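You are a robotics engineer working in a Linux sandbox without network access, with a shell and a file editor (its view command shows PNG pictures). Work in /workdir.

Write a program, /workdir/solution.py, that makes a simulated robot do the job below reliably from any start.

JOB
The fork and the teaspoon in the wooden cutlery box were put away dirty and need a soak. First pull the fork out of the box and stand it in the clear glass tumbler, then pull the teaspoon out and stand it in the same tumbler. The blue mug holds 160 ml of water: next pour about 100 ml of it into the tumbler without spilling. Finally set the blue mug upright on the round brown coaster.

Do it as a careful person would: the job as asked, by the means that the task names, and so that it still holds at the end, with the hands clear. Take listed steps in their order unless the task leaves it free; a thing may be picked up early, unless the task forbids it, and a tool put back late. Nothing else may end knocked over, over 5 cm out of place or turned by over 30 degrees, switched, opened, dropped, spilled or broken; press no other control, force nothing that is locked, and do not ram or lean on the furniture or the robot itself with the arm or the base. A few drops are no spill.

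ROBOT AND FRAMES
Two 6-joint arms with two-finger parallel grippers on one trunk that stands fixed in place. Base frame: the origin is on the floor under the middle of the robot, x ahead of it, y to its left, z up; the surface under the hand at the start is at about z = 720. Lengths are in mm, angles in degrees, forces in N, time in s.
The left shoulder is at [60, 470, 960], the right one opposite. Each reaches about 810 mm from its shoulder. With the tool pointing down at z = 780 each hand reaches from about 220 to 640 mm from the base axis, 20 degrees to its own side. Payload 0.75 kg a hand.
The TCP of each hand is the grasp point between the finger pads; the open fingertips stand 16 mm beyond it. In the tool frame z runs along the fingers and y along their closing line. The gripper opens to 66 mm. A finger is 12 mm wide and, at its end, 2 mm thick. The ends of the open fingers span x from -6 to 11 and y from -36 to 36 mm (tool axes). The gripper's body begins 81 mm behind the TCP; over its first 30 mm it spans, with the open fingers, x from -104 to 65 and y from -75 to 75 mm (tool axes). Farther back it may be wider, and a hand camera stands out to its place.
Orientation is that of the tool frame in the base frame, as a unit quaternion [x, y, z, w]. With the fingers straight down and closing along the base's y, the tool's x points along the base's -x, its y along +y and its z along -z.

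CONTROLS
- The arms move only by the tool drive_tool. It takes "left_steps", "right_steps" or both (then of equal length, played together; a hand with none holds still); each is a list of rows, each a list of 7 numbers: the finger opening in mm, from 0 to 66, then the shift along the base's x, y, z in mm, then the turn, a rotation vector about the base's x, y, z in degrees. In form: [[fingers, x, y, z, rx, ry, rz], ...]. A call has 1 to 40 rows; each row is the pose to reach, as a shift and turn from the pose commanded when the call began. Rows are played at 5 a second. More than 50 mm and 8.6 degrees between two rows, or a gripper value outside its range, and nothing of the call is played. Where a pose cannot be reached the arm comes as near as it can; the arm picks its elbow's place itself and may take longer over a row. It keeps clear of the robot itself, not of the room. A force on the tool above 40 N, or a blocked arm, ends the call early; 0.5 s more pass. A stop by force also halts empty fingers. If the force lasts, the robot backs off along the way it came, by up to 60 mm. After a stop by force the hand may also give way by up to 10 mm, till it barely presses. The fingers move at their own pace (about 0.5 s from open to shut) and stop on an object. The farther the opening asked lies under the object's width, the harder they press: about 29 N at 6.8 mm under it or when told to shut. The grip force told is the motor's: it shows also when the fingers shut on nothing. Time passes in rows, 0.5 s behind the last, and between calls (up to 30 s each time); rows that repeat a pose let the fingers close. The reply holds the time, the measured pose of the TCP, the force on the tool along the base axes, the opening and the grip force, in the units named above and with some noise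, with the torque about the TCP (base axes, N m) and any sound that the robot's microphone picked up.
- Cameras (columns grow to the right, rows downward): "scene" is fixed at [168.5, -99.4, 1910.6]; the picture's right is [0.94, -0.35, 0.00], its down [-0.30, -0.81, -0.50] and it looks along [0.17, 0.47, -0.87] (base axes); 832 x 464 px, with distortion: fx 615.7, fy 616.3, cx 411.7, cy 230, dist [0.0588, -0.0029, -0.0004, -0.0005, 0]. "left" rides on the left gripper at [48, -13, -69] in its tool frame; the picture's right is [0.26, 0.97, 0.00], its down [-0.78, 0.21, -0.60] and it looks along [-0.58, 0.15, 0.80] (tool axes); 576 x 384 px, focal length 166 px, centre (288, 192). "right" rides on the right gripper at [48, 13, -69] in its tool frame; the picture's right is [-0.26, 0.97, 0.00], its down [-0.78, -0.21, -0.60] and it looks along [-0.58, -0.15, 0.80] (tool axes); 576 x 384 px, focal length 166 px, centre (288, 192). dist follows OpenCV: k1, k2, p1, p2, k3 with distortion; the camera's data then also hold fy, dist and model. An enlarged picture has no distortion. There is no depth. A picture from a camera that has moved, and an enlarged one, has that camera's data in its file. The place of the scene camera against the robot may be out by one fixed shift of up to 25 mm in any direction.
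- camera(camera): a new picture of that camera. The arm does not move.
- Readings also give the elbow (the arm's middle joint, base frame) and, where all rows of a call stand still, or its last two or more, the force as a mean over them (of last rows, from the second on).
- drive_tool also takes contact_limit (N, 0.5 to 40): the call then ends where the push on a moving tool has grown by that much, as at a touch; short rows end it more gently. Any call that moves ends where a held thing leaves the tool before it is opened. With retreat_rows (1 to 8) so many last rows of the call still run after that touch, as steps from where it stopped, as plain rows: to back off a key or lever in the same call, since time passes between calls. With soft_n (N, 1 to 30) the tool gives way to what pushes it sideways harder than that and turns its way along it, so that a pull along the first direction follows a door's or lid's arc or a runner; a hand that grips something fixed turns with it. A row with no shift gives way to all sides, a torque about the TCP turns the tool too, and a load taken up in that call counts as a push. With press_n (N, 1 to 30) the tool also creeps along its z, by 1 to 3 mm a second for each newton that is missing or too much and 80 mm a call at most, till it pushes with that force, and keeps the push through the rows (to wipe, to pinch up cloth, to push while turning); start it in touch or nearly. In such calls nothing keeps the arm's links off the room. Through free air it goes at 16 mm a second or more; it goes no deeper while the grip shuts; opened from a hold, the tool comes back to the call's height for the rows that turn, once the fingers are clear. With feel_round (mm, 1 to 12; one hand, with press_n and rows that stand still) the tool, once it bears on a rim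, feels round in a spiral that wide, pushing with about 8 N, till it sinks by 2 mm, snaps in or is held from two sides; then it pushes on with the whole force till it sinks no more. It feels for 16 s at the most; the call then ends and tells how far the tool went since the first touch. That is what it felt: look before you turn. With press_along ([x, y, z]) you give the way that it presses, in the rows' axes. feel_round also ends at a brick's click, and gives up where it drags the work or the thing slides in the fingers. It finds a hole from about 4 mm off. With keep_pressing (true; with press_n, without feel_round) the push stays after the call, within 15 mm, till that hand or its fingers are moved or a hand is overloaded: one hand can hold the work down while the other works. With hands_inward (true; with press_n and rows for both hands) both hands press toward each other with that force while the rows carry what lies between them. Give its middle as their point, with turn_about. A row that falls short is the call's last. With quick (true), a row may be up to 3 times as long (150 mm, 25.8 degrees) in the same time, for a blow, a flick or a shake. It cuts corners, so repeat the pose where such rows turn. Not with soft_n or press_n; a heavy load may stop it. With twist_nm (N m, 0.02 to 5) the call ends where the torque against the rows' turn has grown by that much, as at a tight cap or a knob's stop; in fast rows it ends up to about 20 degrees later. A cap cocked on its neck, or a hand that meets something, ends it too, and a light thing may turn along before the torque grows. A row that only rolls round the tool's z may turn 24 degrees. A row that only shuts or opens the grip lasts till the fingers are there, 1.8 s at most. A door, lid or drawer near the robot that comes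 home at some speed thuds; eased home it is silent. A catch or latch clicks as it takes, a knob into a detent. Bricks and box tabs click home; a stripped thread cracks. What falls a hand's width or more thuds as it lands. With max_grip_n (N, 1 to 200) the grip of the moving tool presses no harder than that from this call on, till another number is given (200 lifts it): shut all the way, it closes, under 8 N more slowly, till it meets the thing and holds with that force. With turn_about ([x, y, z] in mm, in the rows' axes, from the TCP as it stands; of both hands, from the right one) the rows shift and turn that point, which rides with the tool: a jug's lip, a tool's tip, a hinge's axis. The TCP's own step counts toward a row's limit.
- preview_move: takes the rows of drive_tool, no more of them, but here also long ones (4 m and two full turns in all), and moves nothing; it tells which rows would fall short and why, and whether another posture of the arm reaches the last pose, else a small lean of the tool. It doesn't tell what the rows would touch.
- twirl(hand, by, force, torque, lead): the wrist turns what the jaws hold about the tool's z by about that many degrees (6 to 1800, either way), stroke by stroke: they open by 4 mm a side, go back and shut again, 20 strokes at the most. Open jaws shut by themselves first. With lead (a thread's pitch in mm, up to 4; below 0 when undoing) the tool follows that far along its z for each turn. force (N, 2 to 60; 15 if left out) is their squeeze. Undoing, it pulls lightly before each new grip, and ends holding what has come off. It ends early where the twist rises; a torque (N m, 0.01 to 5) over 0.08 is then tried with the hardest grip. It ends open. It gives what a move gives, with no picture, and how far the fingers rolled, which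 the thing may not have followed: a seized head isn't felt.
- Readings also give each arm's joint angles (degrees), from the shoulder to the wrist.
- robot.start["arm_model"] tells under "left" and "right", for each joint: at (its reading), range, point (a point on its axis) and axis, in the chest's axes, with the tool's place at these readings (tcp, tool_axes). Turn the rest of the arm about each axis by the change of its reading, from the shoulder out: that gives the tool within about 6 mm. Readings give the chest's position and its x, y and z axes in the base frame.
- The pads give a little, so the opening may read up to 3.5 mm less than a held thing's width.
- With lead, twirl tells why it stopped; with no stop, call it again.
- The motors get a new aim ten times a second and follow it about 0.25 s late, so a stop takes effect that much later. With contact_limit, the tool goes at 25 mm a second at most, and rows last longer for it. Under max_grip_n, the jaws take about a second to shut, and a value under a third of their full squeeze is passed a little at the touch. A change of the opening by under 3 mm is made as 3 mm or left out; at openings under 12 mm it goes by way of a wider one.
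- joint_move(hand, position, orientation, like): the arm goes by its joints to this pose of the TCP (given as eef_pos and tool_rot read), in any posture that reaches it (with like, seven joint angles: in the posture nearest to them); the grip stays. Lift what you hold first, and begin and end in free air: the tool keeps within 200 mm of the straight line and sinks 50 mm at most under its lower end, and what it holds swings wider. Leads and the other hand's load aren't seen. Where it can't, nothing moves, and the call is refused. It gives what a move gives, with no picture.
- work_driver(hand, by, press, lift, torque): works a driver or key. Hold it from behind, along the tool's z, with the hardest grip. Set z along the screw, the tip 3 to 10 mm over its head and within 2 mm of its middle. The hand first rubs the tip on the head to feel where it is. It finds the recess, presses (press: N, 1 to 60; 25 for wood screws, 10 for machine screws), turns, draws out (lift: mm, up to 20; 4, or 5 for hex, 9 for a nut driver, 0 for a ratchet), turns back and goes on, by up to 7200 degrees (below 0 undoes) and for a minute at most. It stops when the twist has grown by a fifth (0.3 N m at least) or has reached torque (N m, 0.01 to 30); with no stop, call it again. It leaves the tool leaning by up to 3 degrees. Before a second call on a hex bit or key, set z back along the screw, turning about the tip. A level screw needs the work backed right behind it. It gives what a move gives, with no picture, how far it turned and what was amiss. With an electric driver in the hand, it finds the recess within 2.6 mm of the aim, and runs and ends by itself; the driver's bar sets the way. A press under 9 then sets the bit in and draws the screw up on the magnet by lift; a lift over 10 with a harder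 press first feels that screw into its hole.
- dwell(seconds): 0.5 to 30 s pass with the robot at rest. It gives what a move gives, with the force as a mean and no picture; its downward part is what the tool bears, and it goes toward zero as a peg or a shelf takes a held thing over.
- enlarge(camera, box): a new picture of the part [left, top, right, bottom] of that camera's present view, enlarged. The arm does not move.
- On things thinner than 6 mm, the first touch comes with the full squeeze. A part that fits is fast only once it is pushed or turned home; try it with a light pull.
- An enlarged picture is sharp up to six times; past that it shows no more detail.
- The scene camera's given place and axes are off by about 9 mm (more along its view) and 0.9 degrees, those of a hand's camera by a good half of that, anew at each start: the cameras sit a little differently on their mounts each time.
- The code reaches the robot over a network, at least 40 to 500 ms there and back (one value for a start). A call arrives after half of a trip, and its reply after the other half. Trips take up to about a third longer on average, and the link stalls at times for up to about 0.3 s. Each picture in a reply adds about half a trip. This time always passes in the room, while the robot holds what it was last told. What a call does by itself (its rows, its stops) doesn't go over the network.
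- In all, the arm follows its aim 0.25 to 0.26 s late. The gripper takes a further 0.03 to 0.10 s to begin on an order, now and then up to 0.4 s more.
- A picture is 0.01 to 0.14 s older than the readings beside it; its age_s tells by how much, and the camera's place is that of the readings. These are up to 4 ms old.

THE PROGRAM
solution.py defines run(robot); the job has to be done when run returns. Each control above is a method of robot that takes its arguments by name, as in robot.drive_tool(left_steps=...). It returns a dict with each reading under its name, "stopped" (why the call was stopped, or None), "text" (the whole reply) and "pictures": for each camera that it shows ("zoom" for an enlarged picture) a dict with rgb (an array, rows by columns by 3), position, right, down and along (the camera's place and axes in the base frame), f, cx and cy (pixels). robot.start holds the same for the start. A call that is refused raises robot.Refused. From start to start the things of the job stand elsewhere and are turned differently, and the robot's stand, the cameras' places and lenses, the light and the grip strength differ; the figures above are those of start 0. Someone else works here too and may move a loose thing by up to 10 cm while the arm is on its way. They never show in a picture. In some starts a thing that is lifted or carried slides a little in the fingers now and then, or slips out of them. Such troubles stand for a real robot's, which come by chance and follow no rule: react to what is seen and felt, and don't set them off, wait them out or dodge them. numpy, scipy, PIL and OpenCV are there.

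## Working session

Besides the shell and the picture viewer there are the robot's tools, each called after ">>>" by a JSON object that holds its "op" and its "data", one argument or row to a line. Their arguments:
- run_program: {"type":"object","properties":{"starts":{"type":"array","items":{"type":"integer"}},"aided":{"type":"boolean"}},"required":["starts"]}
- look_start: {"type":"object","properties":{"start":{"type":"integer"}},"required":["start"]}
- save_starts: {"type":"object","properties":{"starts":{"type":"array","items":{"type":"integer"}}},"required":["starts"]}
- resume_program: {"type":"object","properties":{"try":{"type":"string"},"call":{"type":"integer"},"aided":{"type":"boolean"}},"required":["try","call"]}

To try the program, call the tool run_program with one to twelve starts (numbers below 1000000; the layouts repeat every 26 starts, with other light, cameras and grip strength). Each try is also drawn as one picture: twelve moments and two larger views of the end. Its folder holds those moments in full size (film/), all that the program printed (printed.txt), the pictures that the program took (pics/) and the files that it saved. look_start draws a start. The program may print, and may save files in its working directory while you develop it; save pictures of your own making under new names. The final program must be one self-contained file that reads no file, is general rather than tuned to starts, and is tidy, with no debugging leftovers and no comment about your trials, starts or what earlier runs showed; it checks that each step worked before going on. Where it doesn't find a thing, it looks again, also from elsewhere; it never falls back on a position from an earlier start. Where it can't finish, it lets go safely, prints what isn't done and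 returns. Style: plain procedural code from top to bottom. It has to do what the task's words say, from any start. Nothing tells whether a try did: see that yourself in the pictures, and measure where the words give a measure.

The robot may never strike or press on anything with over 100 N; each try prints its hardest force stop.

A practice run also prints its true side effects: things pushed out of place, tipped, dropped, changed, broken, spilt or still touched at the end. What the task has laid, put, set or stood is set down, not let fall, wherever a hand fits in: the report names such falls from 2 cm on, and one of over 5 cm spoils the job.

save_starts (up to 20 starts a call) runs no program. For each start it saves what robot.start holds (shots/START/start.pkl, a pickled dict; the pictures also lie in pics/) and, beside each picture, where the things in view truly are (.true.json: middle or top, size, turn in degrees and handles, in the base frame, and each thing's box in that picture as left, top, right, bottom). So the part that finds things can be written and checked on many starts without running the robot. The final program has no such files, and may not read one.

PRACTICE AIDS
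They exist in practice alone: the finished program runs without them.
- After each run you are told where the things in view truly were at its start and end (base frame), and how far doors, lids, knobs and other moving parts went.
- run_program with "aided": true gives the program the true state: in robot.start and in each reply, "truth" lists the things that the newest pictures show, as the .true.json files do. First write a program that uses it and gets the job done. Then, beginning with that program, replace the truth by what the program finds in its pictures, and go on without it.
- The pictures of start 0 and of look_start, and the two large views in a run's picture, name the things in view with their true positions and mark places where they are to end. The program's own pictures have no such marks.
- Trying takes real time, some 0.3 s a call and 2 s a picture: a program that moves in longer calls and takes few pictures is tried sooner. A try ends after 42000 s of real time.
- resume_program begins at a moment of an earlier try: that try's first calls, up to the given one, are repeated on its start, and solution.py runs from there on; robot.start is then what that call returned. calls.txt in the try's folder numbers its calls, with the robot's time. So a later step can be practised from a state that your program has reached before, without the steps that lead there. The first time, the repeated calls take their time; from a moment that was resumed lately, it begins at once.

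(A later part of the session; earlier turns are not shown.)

View /workdir/v/a.png

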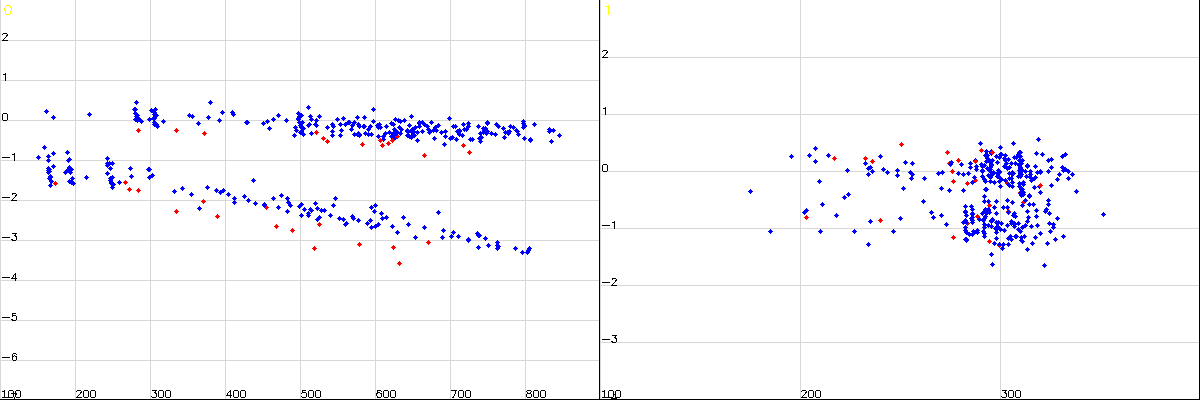

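```bash
cd /workdir && wc -l src/*.py && cat src/a_arm.py
```

```text
  236 src/a_arm.py
  218 src/b_eye.py
  315 src/c_plan.py
  182 src/d_find.py
  158 src/e_moves.py
  247 src/f_job.py
 1356 total
import cv2
import numpy as np
from scipy.spatial.transform import Rotation

X, Y, Z = np.eye(3)
TABLE = 720.0
SIDE = {"left": 1, "right": -1}

# Arm: link lengths, the bend of the upper arm, and the joint ranges that plans may use.
# The elbow stays bent, since in a straight arm the joints' friction reads as a large force.
UPPER, FORE, HAND, BEND = 305.9, 300.0, 199.7, 11.31
LOWEST = np.array([-170, -95, 50, -168, 14, -168])
HIGHEST = np.array([170, 66, 165, 168, 120, 168])
LADEN = np.array([0, 0, 13, 0, 0, 0])
TOOL_AXES = np.array([[0.0, 0, 1], [0, 1, 0], [-1, 0, 0]])
LAG = np.array([0.18, 0.95, 0.44, 0.28, 0.2, 0.22])
SAG = np.array([0, 1.25, 0.2, 0, 0, 0]) / 500
# Degrees that each joint gives under the filled mug, for each millimetre of its lever.
GIVE = np.array([0, 0.0022, 0.0025, 0.015, 0.015, 0.015])
# Usual size of the arm's errors: six joint offsets, the stand's height, the hand camera's turn and shift.
ERROR_SIZES = np.array([0.05, 0.6, 0.6, 1.5, 2.2, 2.0, 5.0, 0.5, 0.5, 0.5, 6.0, 5.0, 7.0])
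OPEN = 66

rig = {}


class Trouble(Exception):
    """A step of the job did not work."""


# ---------------------------------------------------------------- geometry

def turn(vectors):
    """Rotation matrices of rotation vectors in degrees."""
    vectors = np.asarray(vectors, float)
    matrices = Rotation.from_rotvec(np.radians(vectors.reshape(-1, 3))).as_matrix()
    return matrices.reshape(vectors.shape[:-1] + (3, 3))


def turn_vector(matrices):
    vectors = Rotation.from_matrix(matrices.reshape(-1, 3, 3)).as_rotvec()
    return np.degrees(vectors).reshape(matrices.shape[:-1])


def spin(axis, degrees):
    return turn(np.multiply.outer(degrees, axis))


def back(R):
    return np.swapaxes(R, -1, -2)


def rotated(R, v):
    return (R @ np.asarray(v, float)[..., None])[..., 0]


def size(v):
    return np.linalg.norm(v, axis=-1)


def unit(v):
    return v / size(v)[..., None]


def wrapped(degrees):
    return (degrees + 180) % 360 - 180


def bearing(v):
    return np.degrees(np.arctan2(v[..., 1], v[..., 0]))


def pose(p, R=np.eye(3)):
    """4 x 4 poses from positions and rotations."""
    p = np.asarray(p, float)
    T = np.zeros(np.broadcast_shapes(p.shape[:-1], R.shape[:-2]) + (4, 4))
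    T[..., :3, :3], T[..., :3, 3], T[..., 3, 3] = R, p, 1
    return T


def spin_poses(degrees):
    return pose([0, 0, 0], spin(Z, degrees))


def place(T):
    return T[..., :3, 3]


def axes(T):
    return T[..., :3, :3]


def undo(T):
    return pose(-rotated(back(axes(T)), place(T)), back(axes(T)))


def shifted(T, by):
    return pose(place(T) + by, axes(T))


def placed(T, points):
    """The points (any shape) of a thing, for each of the poses T."""
    flat = points.reshape(-1, 3) @ back(axes(T)) + place(T)[..., None, :]
    return flat.reshape(T.shape[:-2] + points.shape)


def between(a, b, count):
    """Poses on the straight way from a to b, both included, along a new last-but-two axis."""
    s = np.linspace(0, 1, count)[:, None]
    sweep = turn(turn_vector(axes(b) @ back(axes(a)))[..., None, :] * s)
    return pose(place(a)[..., None, :] * (1 - s) + place(b)[..., None, :] * s, sweep @ axes(a)[..., None, :, :])


# ---------------------------------------------------------------- the arm

def shoulder():
    return np.array([60.0, 470.0 * SIDE[rig["hand"]], 960.0])


def forward(q):
    """Tool pose and elbow place for the six joint angles."""
    yaw = spin(Z, q[..., 0])
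    elbow = shoulder() + (yaw @ spin(Y, q[..., 1] + BEND))[..., 2] * UPPER
    forearm = yaw @ spin(Y, q[..., 1] + q[..., 2] - 90)
    R = forearm @ spin(X, q[..., 3]) @ spin(Y, q[..., 4]) @ spin(X, q[..., 5]) @ TOOL_AXES
    return pose(elbow + forearm[..., 0] * FORE + R[..., 2] * HAND, R), elbow


def inverse(T):
    """Joint angles for tool poses, elbow up. Out of reach, the elbow comes out straight."""
    wrist = place(T) - axes(T)[..., 2] * HAND - shoulder()
    reach = np.clip(size(wrist), 50, UPPER + FORE - 0.01)
    rise = np.degrees(np.arccos((UPPER**2 + reach**2 - FORE**2) / (2 * UPPER * reach)))
    fold = np.degrees(np.arccos((UPPER**2 + FORE**2 - reach**2) / (2 * UPPER * FORE)))
    q1 = bearing(wrist)
    q2 = np.degrees(np.arctan2(size(wrist[..., :2]), wrist[..., 2])) - rise - BEND
    q3 = 180 - fold + BEND
    M = back(spin(Z, q1) @ spin(Y, q2 + q3 - 90)) @ axes(T) @ TOOL_AXES.T
    rest = np.degrees([np.arctan2(M[..., 1, 0], -M[..., 2, 0]), np.arccos(np.clip(M[..., 0, 0], -1, 1)),
                       np.arctan2(M[..., 0, 1], M[..., 0, 2])])
    return np.stack([q1, q2, q3, *rest], -1)


def reading(name):
    return rig["readings"][rig["hand"] + "_" + name]


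def read_pose():
    return pose(reading("eef_pos"), Rotation.from_quat(reading("tool_rot")).as_matrix())


def true_pose(q, errors):
    """Where the tool really is at the read joint angles q, given the arm's errors."""
    return shifted(forward(q + errors[..., :6])[0], errors[..., 6:7] * Z)


def joints_for(T):
    """The joint readings at which the tool really stands at T."""
    return inverse(shifted(T, -rig["errors"][6] * Z)) - rig["errors"][:6]


def joints():
    return inverse(read_pose())


def tool():
    return true_pose(joints(), rig["errors"])


def drive(rows, **options):
    reply = rig["robot"].drive_tool(**{rig["hand"] + "_steps": np.array(rows, float).tolist()}, **options)
    rig["readings"] = reply
    return reply["stopped"] or ("out of reach" if "out of reach" in reply["text"] else None)


def levers(q):
    """How many millimetres the held thing's middle sinks for each radian of each joint."""
    nudged = forward(q[..., None, :] + np.vstack([np.zeros(6), np.degrees(0.001) * np.eye(6)]))[0]
    heights = placed(nudged, rig["middle"])[..., 2]
    return (heights[..., :1] - heights[..., 1:]) / 0.001


def aim_for(q, lead, weight):
    """The pose to command so that the soft joints come to rest at q, bearing a share of the filled mug's weight."""
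    sag = size((place(forward(q)[0]) - shoulder())[..., :2])[..., None] * SAG + weight[..., None] * GIVE * levers(q)
    return forward(q + lead - sag)[0]


def perform(steps, weights):
    """Play joint angles, five a second from the present ones on, leading each joint by its lag and sag.

    Returns why the move was stopped, or None.
    """
    leads = [rig["lead"]]
    for change in np.diff(steps, axis=0):
        leads.append(np.clip(leads[-1] + np.clip(8 * change, -0.8, 0.8), -LAG, LAG))
    aims = aim_for(steps, np.array(leads), weights)
    for first in range(0, len(aims) - 1, 40):
        start, ends = aims[first], aims[first + 1:first + 41]
        stopped = drive(np.c_[np.full(len(ends), rig["opening"]), place(ends) - place(start),
                              turn_vector(axes(ends) @ axes(start).T)])
        if stopped:
            rig.update(lead=np.zeros(6), weight=weights[first])
            return stopped
    rig.update(lead=np.clip(leads[-1] + 0.5 * (steps[-1] - joints()), -LAG, LAG), weight=weights[-1])
    return None


def follow(path, speed=130.0, spin_rate=28.0, weight=None):
    """Go along a path of joint angles with a gentle start and end, changing to a new share of the mug's weight."""
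    path = np.vstack([joints(), path])
    gain = 0 if weight is None else weight - rig["weight"]
    T = forward(path)[0]
    swing = np.maximum(size(turn_vector(axes(T[1:]) @ back(axes(T[:-1])))), np.abs(np.diff(path[:, 2])) * 1.3)
    clock = np.r_[0, np.cumsum(np.maximum(size(np.diff(place(T), axis=0)) / speed, swing / spin_rate))]
    count = int(np.ceil(5 * (clock[-1] + abs(gain)) + 1e-6))
    pace = np.convolve(np.ones(count), np.ones(min(count, 4)))
    s = np.r_[0, np.cumsum(pace), pace.sum()] / pace.sum()
    return perform(np.stack([np.interp(s * clock[-1], clock, column) for column in path.T], 1), rig["weight"] + s * gain)


def take_hand(hand):
    rig.update(hand=hand, opening=OPEN, lead=-LAG * [0, 0.3, 0.3, 0, 0, 0], errors=np.zeros(len(ERROR_SIZES)),
               doubt=np.diag(np.r_[np.ones(6), ERROR_SIZES]**2), held=None, hold=None, weight=0.0, middle=np.zeros(3))


def facing(heading, pitch=0.0, roll=0.0):
    """Tool axes: pitched up from straight down toward the heading, then rolled about the fingers."""
    return spin(Z, heading) @ spin(Y, 90 - np.asarray(pitch)) @ TOOL_AXES @ spin(Z, roll)


def park():
    """Rise clear of the table, then swing the arm out to its own side."""
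    here = tool()
    raised = joints_for(between(here, shifted(here, max(0, 1060 - here[2, 3]) * Z), 8))
    follow(np.vstack([raised, np.linspace(raised[-1], [0, -25, 100, 0, 100, 0], 12)]), 170)
```

```bash
cd /workdir && cat src/b_eye.py src/c_plan.py
```

```text
# ---------------------------------------------------------------- pictures

def camera_pose(pic):
    return pose(pic["position"], np.array([pic["right"], pic["down"], pic["along"]]).T)


def filed(pic):
    """A picture with the arm's joints and the camera's nominal pose in the tool frame."""
    return dict(pic, joints=joints(), lens=undo(read_pose()) @ camera_pose(pic))


def eye(pic, errors, in_hand=False):
    """The real pose of the camera that took a picture, in the base frame or the tool frame."""
    lens = pose(place(pic["lens"]) + errors[..., 10:13], turn(errors[..., 7:10]) @ axes(pic["lens"]))
    return lens if in_hand else true_pose(pic["joints"], errors) @ lens


def pixels(pic, points):
    """Pixel coordinates of points given in the camera's frame."""
    scale = np.float32(pic["f"]) / np.maximum(points[..., 2:], 1)
    return points[..., :2] * scale + np.float32([pic["cx"] - 0.5, pic["cy"] - 0.5])


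def project(pic, points, in_hand=False):
    return pixels(pic, placed(undo(eye(pic, rig["errors"], in_hand)), np.asarray(points, float)))


def sample(image, at):
    flat = at.reshape(-1, 2).astype(np.float32)
    grid = np.vstack([flat, np.zeros((-len(flat) % 2048, 2), np.float32)]).reshape(-1, 2048, 2)
    values = cv2.remap(image, grid, None, cv2.INTER_LINEAR).reshape((-1,) + image.shape[2:])
    return values[:len(flat)].reshape(at.shape[:-1] + image.shape[2:])


def rest(seconds=0.5):
    rig["readings"] = rig["robot"].dwell(seconds=seconds)


def wide_view():
    rest()
    return filed(rig["robot"].camera(camera=rig["hand"])["pictures"][rig["hand"]])


def close_view(points):
    """An enlarged picture from the hand's camera that takes in these points."""
    rest()
    extent = np.array([2 * rig["cx"], 2 * rig["cy"]]).round()
    at = project(dict(rig, joints=joints()), points).reshape(-1, 2)
    half = extent * np.clip((np.ptp(at, axis=0) / extent).max() / 2, 1 / 12, 0.45)
    middle = np.clip((at.min(0) + at.max(0)) / 2, half, extent - half)
    box = np.r_[middle - half, middle + half].round().astype(int).tolist()
    return filed(rig["robot"].enlarge(camera=rig["hand"], box=box)["pictures"]["zoom"])


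def tones(pic):
    """Log brightness, warmth (red over blue) and redness (red over green) of a picture."""
    if "tones" not in pic:
        r, g, b = np.log(cv2.GaussianBlur(pic["rgb"].astype(np.float32), (0, 0), 1.0) + 15).transpose(2, 0, 1)
        pic["tones"] = np.dstack([(r + g + b) / 3, r - b, r - g])
    return pic["tones"]


def edges(pic, blur):
    """Thin edges as vectors of about unit strength, spread over blur pixels.

    They are double-angle vectors, or in a picture marked "blue" vectors that point to the bluer side.
    """
    if "edges" not in pic:
        image = -tones(pic)[..., 1] if "blue" in pic else tones(pic) * np.float32([1, 0.8, 0.8])
        slope = cv2.Sobel(image, -1, 1, 0, scale=1 / 8) + 1j * cv2.Sobel(image, -1, 0, 1, scale=1 / 8)
        vector = slope if "blue" in pic else (slope**2).sum(2)
        steep = (np.abs(vector) if "blue" in pic else np.sqrt(np.abs(vector))).astype(np.float32)
        angle = np.angle(vector) / (1 if "blue" in pic else 2)
        at = np.dstack(np.meshgrid(np.arange(image.shape[1]), np.arange(image.shape[0])))
        step = np.dstack([np.cos(angle), np.sin(angle)])
        crest = (steep >= sample(steep, at + step)) & (steep >= sample(steep, at - step))
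        vector *= crest * steep**2 / (steep**2 + (0.025 if "blue" in pic else 0.012)**2) / (np.abs(vector) + 1e-12)
        pic["edges"] = {0: np.dstack([vector.real, vector.imag]).astype(np.float32)}
    if blur not in pic["edges"]:
        pic["edges"][blur] = cv2.GaussianBlur(pic["edges"][0], (0, 0), blur) * (2.5 * blur)
    return pic["edges"][blur]


def marked_blue(pic):
    return {**{key: value for key, value in pic.items() if key != "edges"}, "blue": True}


# ---------------------------------------------------------------- fitting outlines to edges

def dashes(corners, step=3.0):
    """A line through the corners as short pieces: an array of pairs of points."""
    pieces = []
    for a, b in zip(np.array(corners[:-1], float), np.array(corners[1:], float)):
        points = np.linspace(a, b, 1 + max(1, round(size(b - a) / step)))
        pieces.append(np.stack([points[:-1], points[1:]], 1))
    return np.concatenate(pieces)


def ring(radius, height, first=0.0, last=360.0, count=41):
    angles = np.radians(np.linspace(first, last, count))
    points = np.c_[radius * np.cos(angles), radius * np.sin(angles), np.full(count, height)]
    return np.stack([points[:-1], points[1:]], 1)


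def flanks(viewer, low, high):
    """The two side outlines of a round body between two (radius, height) levels, and its near foot."""
    toward, half = bearing(viewer), np.degrees(np.arccos(min(high[0] / size(viewer[:2]), 1)))
    if half < 55:
        return np.zeros((0, 2, 3))
    lines = [dashes([spin(Z, toward + side * half) @ [r, 0, z] for r, z in (low, high)], 6) for side in (1, -1)]
    return np.concatenate(lines + [ring(low[0] - 1, low[1] - 5, toward - 0.7 * half, toward + 0.7 * half, 14)])


def strokes(pic, seen_from, outline):
    """Middles and normals in the picture of an outline's pieces, for poses in the camera's frame."""
    ends = pixels(pic, placed(seen_from.astype(np.float32), outline.astype(np.float32)))
    along = ends[..., 1, :] - ends[..., 0, :]
    along /= np.hypot(along[..., :1], along[..., 1:]) + 1e-6
    return (ends[..., 0, :] + ends[..., 1, :]) / 2, along[..., ::-1] * np.float32([-1, 1])


def agreement(pic, at, normal, blur):
    edge, nx, ny = sample(edges(pic, blur), at), normal[..., 0], normal[..., 1]
    if "blue" not in pic:
        nx, ny = nx * nx - ny * ny, 2 * nx * ny
    return np.minimum(edge[..., 0] * nx + edge[..., 1] * ny, 1)


def fit(pics, outline_from, guess, spread, in_hand=False, tries=6000, blur=4.0, learn_above=None, pivot=np.eye(4)):
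    """Fit a thing's outline to the edges of pictures. Returns its pose and a score from 0 to 1.

    spread holds the doubt about the guess: three shifts and three turns, at a pivot in the thing's own frame.
    With learn_above, the arm's errors are fitted along, and kept when the score exceeds it.
    With no spread, the doubt is what the last such fit left, of the thing and the errors together.
    """
    doubt = rig["doubt"] * (1 if learn_above else 1e-8)
    if spread is None:
        doubt[:2, :2] += 2.5**2 * np.eye(2)
    else:
        doubt[:6], doubt[:, :6] = 0, 0
        doubt[:6, :6] = np.diag(spread)**2
    scale = np.linalg.cholesky(doubt)
    outlines = [outline_from(place(undo(guess) @ eye(pic, rig["errors"], in_hand))) for pic in pics]

    def unpack(x):
        change = x @ scale.T
        moved = pivot @ pose(change[..., :3], turn(change[..., 3:6])) @ undo(pivot)
        return guess @ moved, rig["errors"] + change[..., 6:]

    def drawn(x):
        T, errors = unpack(x)
        return [(pic, *strokes(pic, undo(eye(pic, errors, in_hand)) @ T, o)) for pic, o in zip(pics, outlines)]

    def slopes(x):
        views = drawn(np.vstack([x, x + 0.02 * np.eye(len(x))]))
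        return [(pic, at[0], n[0], ((at[1:] - at[0]) * n[0]).sum(-1).T / 0.02) for pic, at, n in views]

    def scores(xs, soft):
        return np.concatenate([np.mean([agreement(*view, soft).mean(-1) for view in drawn(part)], 0)
                               for part in np.array_split(xs, 1 + len(xs) // 2000)])

    def ranked(xs, soft):
        return xs[np.argsort(0.004 * (xs**2).sum(1) - scores(xs, soft))]

    def polished(x):
        for reach in (4, 3, 2, 1.5, 1.5, 1.2):
            offsets = np.linspace(-2 * reach, 2 * reach, 25)
            A, b = [np.eye(len(x))], [-x]
            for pic, at, n, slope in slopes(x):
                pull = np.maximum(agreement(pic, at[:, None] + n[:, None] * offsets[:, None], n[:, None], 0.8), 0)
                pull = pull**2 * np.exp(-0.5 * (offsets / reach)**2)
                near = pull * (np.abs(offsets - offsets[pull.argmax(1), None]) <= 1.5)
                weight = np.sqrt(pull.max(1)) / reach
                A.append(slope * weight[:, None])
                b.append((near * offsets).sum(1) / (near.sum(1) + 1e-9) * weight)
            A = np.vstack(A)
            left = np.linalg.inv(A.T @ A)
            x = x + left @ A.T @ np.concatenate(b)
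        return x, left

    slope = np.vstack([view[3] for view in slopes(np.zeros(len(scale)))])
    _, gains, ways = np.linalg.svd(slope / np.sqrt(len(slope)), full_matrices=False)
    chance = np.random.default_rng(0)
    xs = chance.normal(size=(tries, 6)) @ ways[:6]
    for soft in (blur, 0.75 * blur, 0.5 * blur):
        xs = ranked(xs, soft)[:tries // 60]
        nudges = chance.normal(size=(12 * len(xs), 6)) / np.hypot(2 * gains[:6] / soft, 2)
        xs = np.vstack([xs, np.repeat(xs, 12, 0) + nudges @ ways[:6]])
    results = [polished(x) for x in ranked(xs, 0.5 * blur)[:160:20]]
    x, left = max(results, key=lambda result: scores(result[0][None], 1.0)[0] - 0.004 * result[0] @ result[0])
    score = scores(x[None], 1.0)[0]
    T, errors = unpack(x)
    if learn_above and score > learn_above:
        rig.update(errors=errors, doubt=scale @ left @ scale.T)
    return T, score


def box_outline(viewer):
    rim = np.array([(-50, -42), (50, -42), (50, 42), (-50, 42), (-50, -42)], float)
    parts = [dashes(np.c_[rim, np.full(5, 95)], 6)]
    for a, b in ((-45, -2.5), (2.5, 45)):
        parts.append(dashes([(a, -37, 95), (b, -37, 95), (b, 37, 95), (a, 37, 95), (a, -37, 95)], 6))
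    for a, b in zip(rim[:-1], rim[1:]):
        if (viewer[:2] - (a + b) / 2) @ (a + b) > 0:
            parts.append(dashes([(*a, 95), (*a, 0), (*b, 0), (*b, 95)], 7))
    return np.concatenate(parts)


def finger_outline(viewer):
    parts = []
    for side in (1, -1):
        a, b = np.array([8.5, side * 35, 16.5]), np.array([-0.6, side * 33, 15.9])
        parts += [dashes([a, a + 28 * np.array([0.226, side * 0.376, -1])], 1.5),
                  dashes([b, b + 50 * np.array([-0.343, side * 0.091, -1])], 2),
                  dashes([a - [0, side * 1.9, 0], b], 0.8)]
    return np.concatenate(parts)


# ---------------------------------------------------------------- shapes of the things

# Cutlery as it leans toward +y, from its foot to its top: y, z and half width, measured from where it is gripped.
PROFILES = {
    "fork": np.array([(-114, -133, 5), (-92, -101, 5.3), (-75, -82, 4.8), (-59, -63, 3.8), (-48, -47, 2.8),
                      (-42, -41, 4.3), (-33, -34, 8.8), (-23, -29, 12), (-15, -25, 12.3), (-8, -19, 11.2),
                      (-3, -11, 10.3), (0.6, 3, 10), (3.4, 21, 10)]),
    "teaspoon": np.array([(-76, -108, 3), (-68, -101, 12), (-59, -89, 14), (-52, -73, 9), (-47, -59, 2.2),
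                          (-30, -39, 2.5), (-18, -23, 3.8), (-9, -12, 4.2), (-1, -1.5, 4.6), (5, 10, 4.8)]),
}
# Slope of each piece where it is gripped, and how much less it is where fingers that lie along it end.
SLOPES = {"fork": (77.0, 8.0), "teaspoon": (57.0, 0.0)}
IN_BOX = {"fork": (-24, 79.6, 139), "teaspoon": (24, 47, 111)}
GRIP_ROLL = {"fork": 10.0, "teaspoon": 30.0}
STAND_ROLLS = {"fork": [0, 30, 150, 180, -150, -30], "teaspoon": [0, 35, 70, 135, 180, -135, -70, -35]}
CUTLERY_OPENING = 42
HEADINGS = np.arange(0, 360, 10.0)

MUG_HEIGHT, MUG_BORE, MUG_FLOOR = 95.0, 34.6, 6.5
TUMBLER_HEIGHT, TUMBLER_FLOOR, COASTER_HEIGHT = 92.0, 11.0, 6.0
# The mug's tilts where it arrives high over the tumbler and where it waits to pour, and its lip's place past the axis.
HIGH_TILT, READY_TILT, LIP_AHEAD = 30.0, 44.0, -4.0

# Room taken by each thing: middle x and y, half length and width, rounding radius, bottom, top.
BULK = {
    "box": [(0, 0, 50, 42, 0, 0, 95)],
    "wall": [(165, 0, 100, 1500, 0, 0, 900)],
    "tumbler": [(0, 0, 0, 0, 40, 0, 92)],
    "mug": [(0, 0, 0, 0, 39, 0, 95), (58, 0, 12, 0, 7, 10, 88)],
    "coaster": [(0, 0, 0, 0, 50, 0, 6)],
    "kettle": [(0, 0, 0, 0, 92, 0, 130), (0, 0, 0, 0, 80, 0, 222), (0, 0, 0, 0, 30, 0, 242)],
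    "jar": [(0, 0, 0, 0, 42, 0, 168)],
    "arm's base": [(0, 0, 0, 0, 105, 0, 300)],
    "uncharted": [(0, 0, 2000, 2000, 0, 0, 225)],
    "table": [(0, 0, 2000, 2000, 0, -100, 0)],
    "stand": [(-125, 0, 300, 600, 10, 0, 121)],
}

# The poses of the things, the vessel that each piece of cutlery is in, and the millilitres of water.
world, inside, water = {}, {}, {}


def spine(name, count=14):
    """Points along a piece of cutlery, with its half width."""
    profile = PROFILES[name]
    run = np.r_[0, np.cumsum(size(np.diff(profile[:, :2], axis=0)))]
    y, z, half = (np.interp(np.linspace(0, run[-1], count), run, column) for column in profile.T)
    return np.c_[np.zeros(count), y, z, half]


def balls_of(name):
    """Balls (x, y, z, radius) that fill a thing which is carried."""
    if name in PROFILES:
        return spine(name)
    wall = [np.c_[ring(28, z, count=10)[:, 0], np.full(9, 12.0)] for z in (11, 47, 84)]
    return np.vstack(wall + [(58, 0, 24, 11), (67, 0, 50, 12), (58, 0, 76, 11)])


def finger_balls(opening):
    return np.array([(x, side * (opening / 2 + y), z, r) for side in (1, -1) for x, y, z, r in
                     ((4, 2, 11, 6), (4, 5, 0, 8), (4, 9, -14, 12), (4, 16, -30, 17), (4, 23, -52, 25))], float)


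def hand_balls(opening):
    rail = [(0, y, -96, 24) for y in (-54, -18, 18, 54)]
    rest_of_it = [(50, -13 * SIDE[rig["hand"]], -85, 24), (-68, 0, -115, 40), (0, 0, -135, 42), (0, 0, -190, 45)]
    return np.vstack([finger_balls(opening), rail, rest_of_it])


def carried(T, balls):
    """Balls moved by poses; the poses' and the balls' leading axes broadcast."""
    middles = balls[..., :3] @ back(axes(T)) + place(T)[..., None, :]
    return np.concatenate([middles, np.broadcast_to(balls[..., 3:], middles.shape[:-1] + (1,))], -1)


def gap(balls, ignoring=()):
    """The least distance from each set of balls to the known things; -1000 where one that can't yield is touched.

    The distance to the robot's stand counts threefold, since the arm adds a margin of its own there.
    """
    balls = balls.astype(np.float32)
    firm, loose = np.full((2,) + balls.shape[:-1], 100, np.float32)
    for name, T in world.items():
        if name in ignoring:
            continue
        if name in PROFILES:
            for ball in carried(T, spine(name)).astype(np.float32):
                loose = np.minimum(loose, size(balls[..., :3] - ball[:3]) - ball[3])
            continue
        x, y, z = np.moveaxis(placed(undo(T).astype(np.float32), balls[..., :3]), -1, 0)
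        for mx, my, half_x, half_y, radius, bottom, top in BULK[name]:
            beside = np.hypot(np.maximum(np.abs(x - mx) - half_x, 0), np.maximum(np.abs(y - my) - half_y, 0)) - radius
            over = np.maximum(z - top, bottom - z)
            apart = np.where((beside > 0) & (over > 0), np.hypot(beside, over), np.maximum(beside, over))
            firm = np.minimum(firm, (apart - balls[..., 3]) * (3 if name == "stand" else 1))
    return np.where(firm > 0, np.minimum(firm, loose - balls[..., 3]), -1000).min(-1)


def arm_balls(T, opening):
    elbow = forward(inverse(T))[1][..., None, :]
    wrist = (place(T) - axes(T)[..., 2] * HAND)[..., None, :]
    forearm = wrist + (elbow - wrist) * np.array([[0.17], [0.34], [0.51]])
    forearm = np.concatenate([forearm, np.full(forearm.shape[:-1] + (1,), 38.0)], -1)
    return np.concatenate([carried(T, hand_balls(opening)), forearm], -2)


def rate(paths, opening, load=None, arm_ignores=(), load_ignores=(), enough=35.0, laden=False):
    """How good each path of tool poses is: its clearance plus a bonus for staying off the joints' ends.

    Below zero, a path is out of reach or touches something. load holds the carried balls in the tool frame.
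    """
    q = joints_for(paths)
    room = np.minimum(q - LOWEST - laden * LADEN, HIGHEST - q).min((-1, -2))
    ok = (room > 0) & (np.abs(np.diff(q, axis=-2)).max((-1, -2), initial=0) < 45)
    clear = np.full(ok.shape, -1000.0)
    clear[ok] = gap(arm_balls(paths[ok], opening), arm_ignores).min(-1)
    if load is not None:
        loads = np.broadcast_to(load, ok.shape + load.shape[-2:])[ok][:, None]
        clear[ok] = np.minimum(clear[ok], gap(carried(paths[ok], loads), load_ignores).min(-1))
    merit = np.minimum(clear, enough) + np.minimum(room, 15) * np.minimum(clear / 10, 1)
    return np.where(clear > 0, merit, np.maximum(3 * clear, -1000))


def unhidden(points, balls):
    """Which points, given in the tool frame, lie in the hand camera's picture and behind none of the balls."""
    lens = eye(rig, rig["errors"], True)
    rays, middles = points - place(lens), balls[:, :3] - place(lens)
    x, y, z = np.moveaxis(rays @ axes(lens), -1, 0)
    along = unit(rays) @ middles.T
    nearest = np.clip(along, 0, size(rays)[..., None])
    missed = (middles**2).sum(1) - 2 * nearest * along + nearest**2 > balls[:, 3]**2
    return (np.abs(x) < 1.6 * z) & (np.abs(y) < 1.1 * z) & missed.all(-1)


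def load_balls():
    return carried(undo(rig["hold"]), balls_of(rig["held"])) if rig["held"] else None


def blinds():
    """The balls that hide a part of the hand camera's view."""
    return np.vstack([finger_balls(rig["opening"])] + ([load_balls()] if rig["held"] else []))


def grid(*ranges):
    return [values.ravel() for values in np.meshgrid(*ranges, indexing="ij")]


def tilt_of(T):
    return np.degrees(np.arccos(np.clip(T[..., 2, 2], -1, 1)))


def levelled(T, most):
    """The same poses with their z turned up to within so many degrees of upright."""
    lean = np.cross(axes(T)[..., 2], Z)
    angle = np.maximum(tilt_of(T) - most, 0)
    return pose(place(T), turn(lean * (angle / (size(lean) + 1e-12))[..., None]) @ axes(T))


# ---------------------------------------------------------------- plans

def cutlery_grasps(name):
    """Ways to take a piece from where it is: merits, the tool in the piece's frame, and paths in and out."""
    piece = world[name]
    steep, roll, flip, slant = grid(np.arange(0, 81, 8), np.linspace(-1, 1, 7) * GRIP_ROLL[name], [0, 180], [1, -1])
    frame = spin(X, SLOPES[name][0] - SLOPES[name][1] * np.sin(np.radians(steep))**2 - 90)
    flat = pose([0, 0, 0], frame @ spin(Y, 180 - slant * (90 - steep)) @ spin(Z, flip)) @ pose([-4, 0, -3])
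    grasps = piece @ pose([0, 0, 0], turn(frame[..., 2] * roll[:, None])) @ flat
    foot = pose(placed(piece, spine(name)[0, :3]))
    lifted = pose(place(foot) + axes(piece) @ [0, 16, 112], spin(axes(world["box"])[:, 1], -18))
    way_in = between(grasps @ pose([0, 0, -60]), grasps, 4)
    way_out = between(foot, lifted, 6) @ undo(foot) @ grasps[:, None]
    paths = np.concatenate([way_in, way_out[:, 1:]], 1)
    merit = rate(paths, CUTLERY_OPENING, arm_ignores=[name], enough=12)
    merit += 8 * unhidden(placed(undo(flat), spine(name)[:, :3]), finger_balls(3)).mean(-1)
    return merit - 9 * np.abs(roll / GRIP_ROLL[name])**2, flat, paths


def leaning(name, toward, roll, lean, foot):
    """Poses of a piece that leans in the tumbler toward a bearing, its foot given along and across that bearing."""
    points = spine(name, 60)[:, :3]
    chord = points[np.argmax(size(points - points[0]) > 95)] - points[0]
    R = spin(Z, toward - 90) @ spin(X, -lean) @ spin(Z, roll) @ spin(X, np.degrees(np.arctan2(chord[1], chord[2])))
    return pose(place(world["tumbler"]) + rotated(spin(Z, toward), foot) - rotated(R, points[0]), R)


def stands(name):
    """Ways for a piece to go into the tumbler, as its poses from above the rim down to the floor, and their merits.

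    A good way leaves the piece clear of the moves that are still to come, even if it slides some way round the rim.
    """
    toward, roll = grid(np.arange(0, 360, 15), STAND_ROLLS[name])
    ways = between(leaning(name, toward, roll, 29, [3, 0, TUMBLER_HEIGHT + 32]),
                   leaning(name, toward, roll, 29, [-16, 0, TUMBLER_FLOOR + 3]), 5)
    resting = carried(leaning(name, toward, roll, 40, [-29, 0, TUMBLER_FLOOR + 2]), spine(name)[7::2])

    def spare(balls):
        balls = balls.reshape(-1, 4)
        room = (size(resting[:, :, None, :3] - balls[:, :3]) - balls[:, 3] - resting[:, :, None, 3]).min((1, 2))
        room = np.minimum(room, 30) + np.minimum(room, 12)
        return np.average([np.roll(room, astray * len(STAND_ROLLS[name])) for astray in range(-2, 3)], 0, [1, 2, 2, 2, 1])

    plans = mug_plans()
    merit = np.max([1.5 * spare(swept) + 0.5 * (worth - plans[0][0]) for worth, _, swept in plans], 0)
    if name == "fork" and inside.get("teaspoon") == "box":
        worth, _, paths = cutlery_grasps("teaspoon")
        merit += spare(arm_balls(paths[worth.argmax()], CUTLERY_OPENING))
    merit += 1.5 * np.minimum(gap(carried(ways, spine(name)), [name, "tumbler", "table"]).min(-1), 8)
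    return ways, merit - 7 * np.abs(np.sin(np.radians(roll)))


def stand_merits(name, holds):
    """Merits of each hold with each way into the tumbler, and the tool's paths."""
    ways, worth = stands(name)
    paths = ways[None] @ holds[:, None, None]
    away = paths[:, :, -1:] @ pose([0, 0, -60])
    return worth + 1.5 * rate(np.concatenate([paths, away], 2), 36, arm_ignores=[name], enough=20), paths


def plan_piece(name):
    """The path into and out of the grasp that best suits taking a piece and standing it, and its hold."""
    merit, holds, paths = cutlery_grasps(name)
    top = np.argsort(-merit)[:20]
    total = 1.5 * merit[top] + stand_merits(name, holds[top])[0].max(1)
    best = top[total.argmax()]
    if total.max() < -300:
        raise Trouble("the %s cannot be reached" % name)
    return paths[best], holds[best]


def best_of(merits, paths, job):
    if merits.max() < -300:
        raise Trouble("there is no room to " + job)
    return paths[0, merits.argmax()], merits.argmax()


def plan_stand():
    return best_of(*stand_merits(rig["held"], rig["hold"][None]), "stand the " + rig["held"])


def mug_holds():
    """Ways to pinch the mug's rim with its inside in the camera's view: the tool in the mug's frame, and a merit.

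    Slanting fingers reach farther but span more of the rim, so they go less deep and hold less well.
    """
    around, slant, side = grid(np.r_[-140:-39:10, 40:141:10], [0, 10, 20, 28, 36], [1, -1])
    pinch = pose(np.c_[35.3 - slant / 20, 0 * slant, MUG_HEIGHT - 20 + slant / 4], facing(-90 * side))
    holds = spin_poses(around) @ pinch @ pose(np.outer(0.16 * slant - 1, X), spin(Y, slant))
    return holds, 8 * (side == SIDE[rig["hand"]]) - 0.5 * slant - 0.03 * slant**2


def pour_poses(hold, heading, tilt):
    """The mug's poses with its lip, opposite the fingers, over the tumbler and pointing along the heading."""
    lip = bearing(-place(hold @ pose([4, 0, 0])))
    heading, tilt, lip = np.broadcast_arrays(heading, tilt, lip)
    R = spin(Z, heading) @ spin(Y, tilt) @ spin(Z, -lip)
    steep = np.radians(np.maximum(tilt, READY_TILT))
    height = np.maximum((11 + (LIP_AHEAD + 40) * np.cos(steep)) / np.sin(steep), 33) + 5 * np.maximum(READY_TILT - tilt, 0)
    spot = place(world["tumbler"]) + rotated(spin(Z, heading), LIP_AHEAD * X) + (TUMBLER_HEIGHT + height)[..., None] * Z
    return pose(spot - rotated(R, rotated(spin(Z, lip), [37, 0, MUG_HEIGHT])), R)


def pour_merits(holds):
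    tilts = np.array([HIGH_TILT, READY_TILT, 56, 68, 78])
    paths = pour_poses(holds[:, None, None], HEADINGS[:, None], tilts) @ holds[:, None, None]
    load = carried(undo(holds), balls_of("mug"))[:, None]
    return rate(paths, 4, load, ["mug"], ["mug", "tumbler"], laden=True), paths


def setting_merits(holds):
    mugs = pose(place(world["coaster"]) + COASTER_HEIGHT * Z, spin(Z, HEADINGS))
    paths = between(shifted(mugs, 60 * Z), mugs, 3) @ holds[:, None, None]
    paths = np.concatenate([paths, paths[:, :, -1:] @ pose([0, 0, -50])], 2)
    load = carried(undo(holds), balls_of("mug"))[:, None]
    return np.minimum(rate(paths[:, :, :3], 4, load, ["mug"], ["mug", "coaster", "table"], laden=True),
                      rate(paths[:, :, 2:], 30, arm_ignores=["mug"])), paths


def taking_paths(holds):
    grasps = world["mug"] @ holds
    return np.concatenate([between(grasps @ pose([0, 0, -55]), grasps, 3), shifted(grasps, 35 * Z)[..., None, :, :]], -3)


def mug_plans():
    """For each heading of the pour, best first: the merit, the best hold on the mug, and the balls that it sweeps."""
    holds, worth = mug_holds()
    taking = rate(taking_paths(holds), 44, arm_ignores=["mug"], laden=True)
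    top = np.argsort(-worth - 2 * taking)[:56]
    holds, worth, taking = holds[top], worth[top], taking[top]
    (pouring, pours), (setting, sets) = pour_merits(holds), setting_merits(holds)
    parts = np.broadcast_arrays(taking[:, None], pouring, setting.max(1)[:, None])
    merit = np.sum(parts, 0) + np.min(parts, 0) + worth[:, None]
    plans = []
    for way, best in enumerate(merit.argmax(0)):
        if merit[best, way] > -300:
            swept = np.concatenate([taking_paths(holds[best]), pours[best, way], sets[best, setting[best].argmax()]])
            balls = np.concatenate([arm_balls(swept, 30), carried(swept @ undo(holds[best]), balls_of("mug"))], 1)
            plans.append((merit[best, way], holds[best], balls))
    if not plans:
        raise Trouble("there is no way to take the mug, pour and set it down")
    return sorted(plans, key=lambda plan: -plan[0])


def plan_mug():
    hold = mug_plans()[0][1]
    return taking_paths(hold), hold


def plan_pour():
    return best_of(*pour_merits(rig["hold"][None]), "pour")


def plan_setting():
    return best_of(*setting_merits(rig["hold"][None]), "set the mug down")
```

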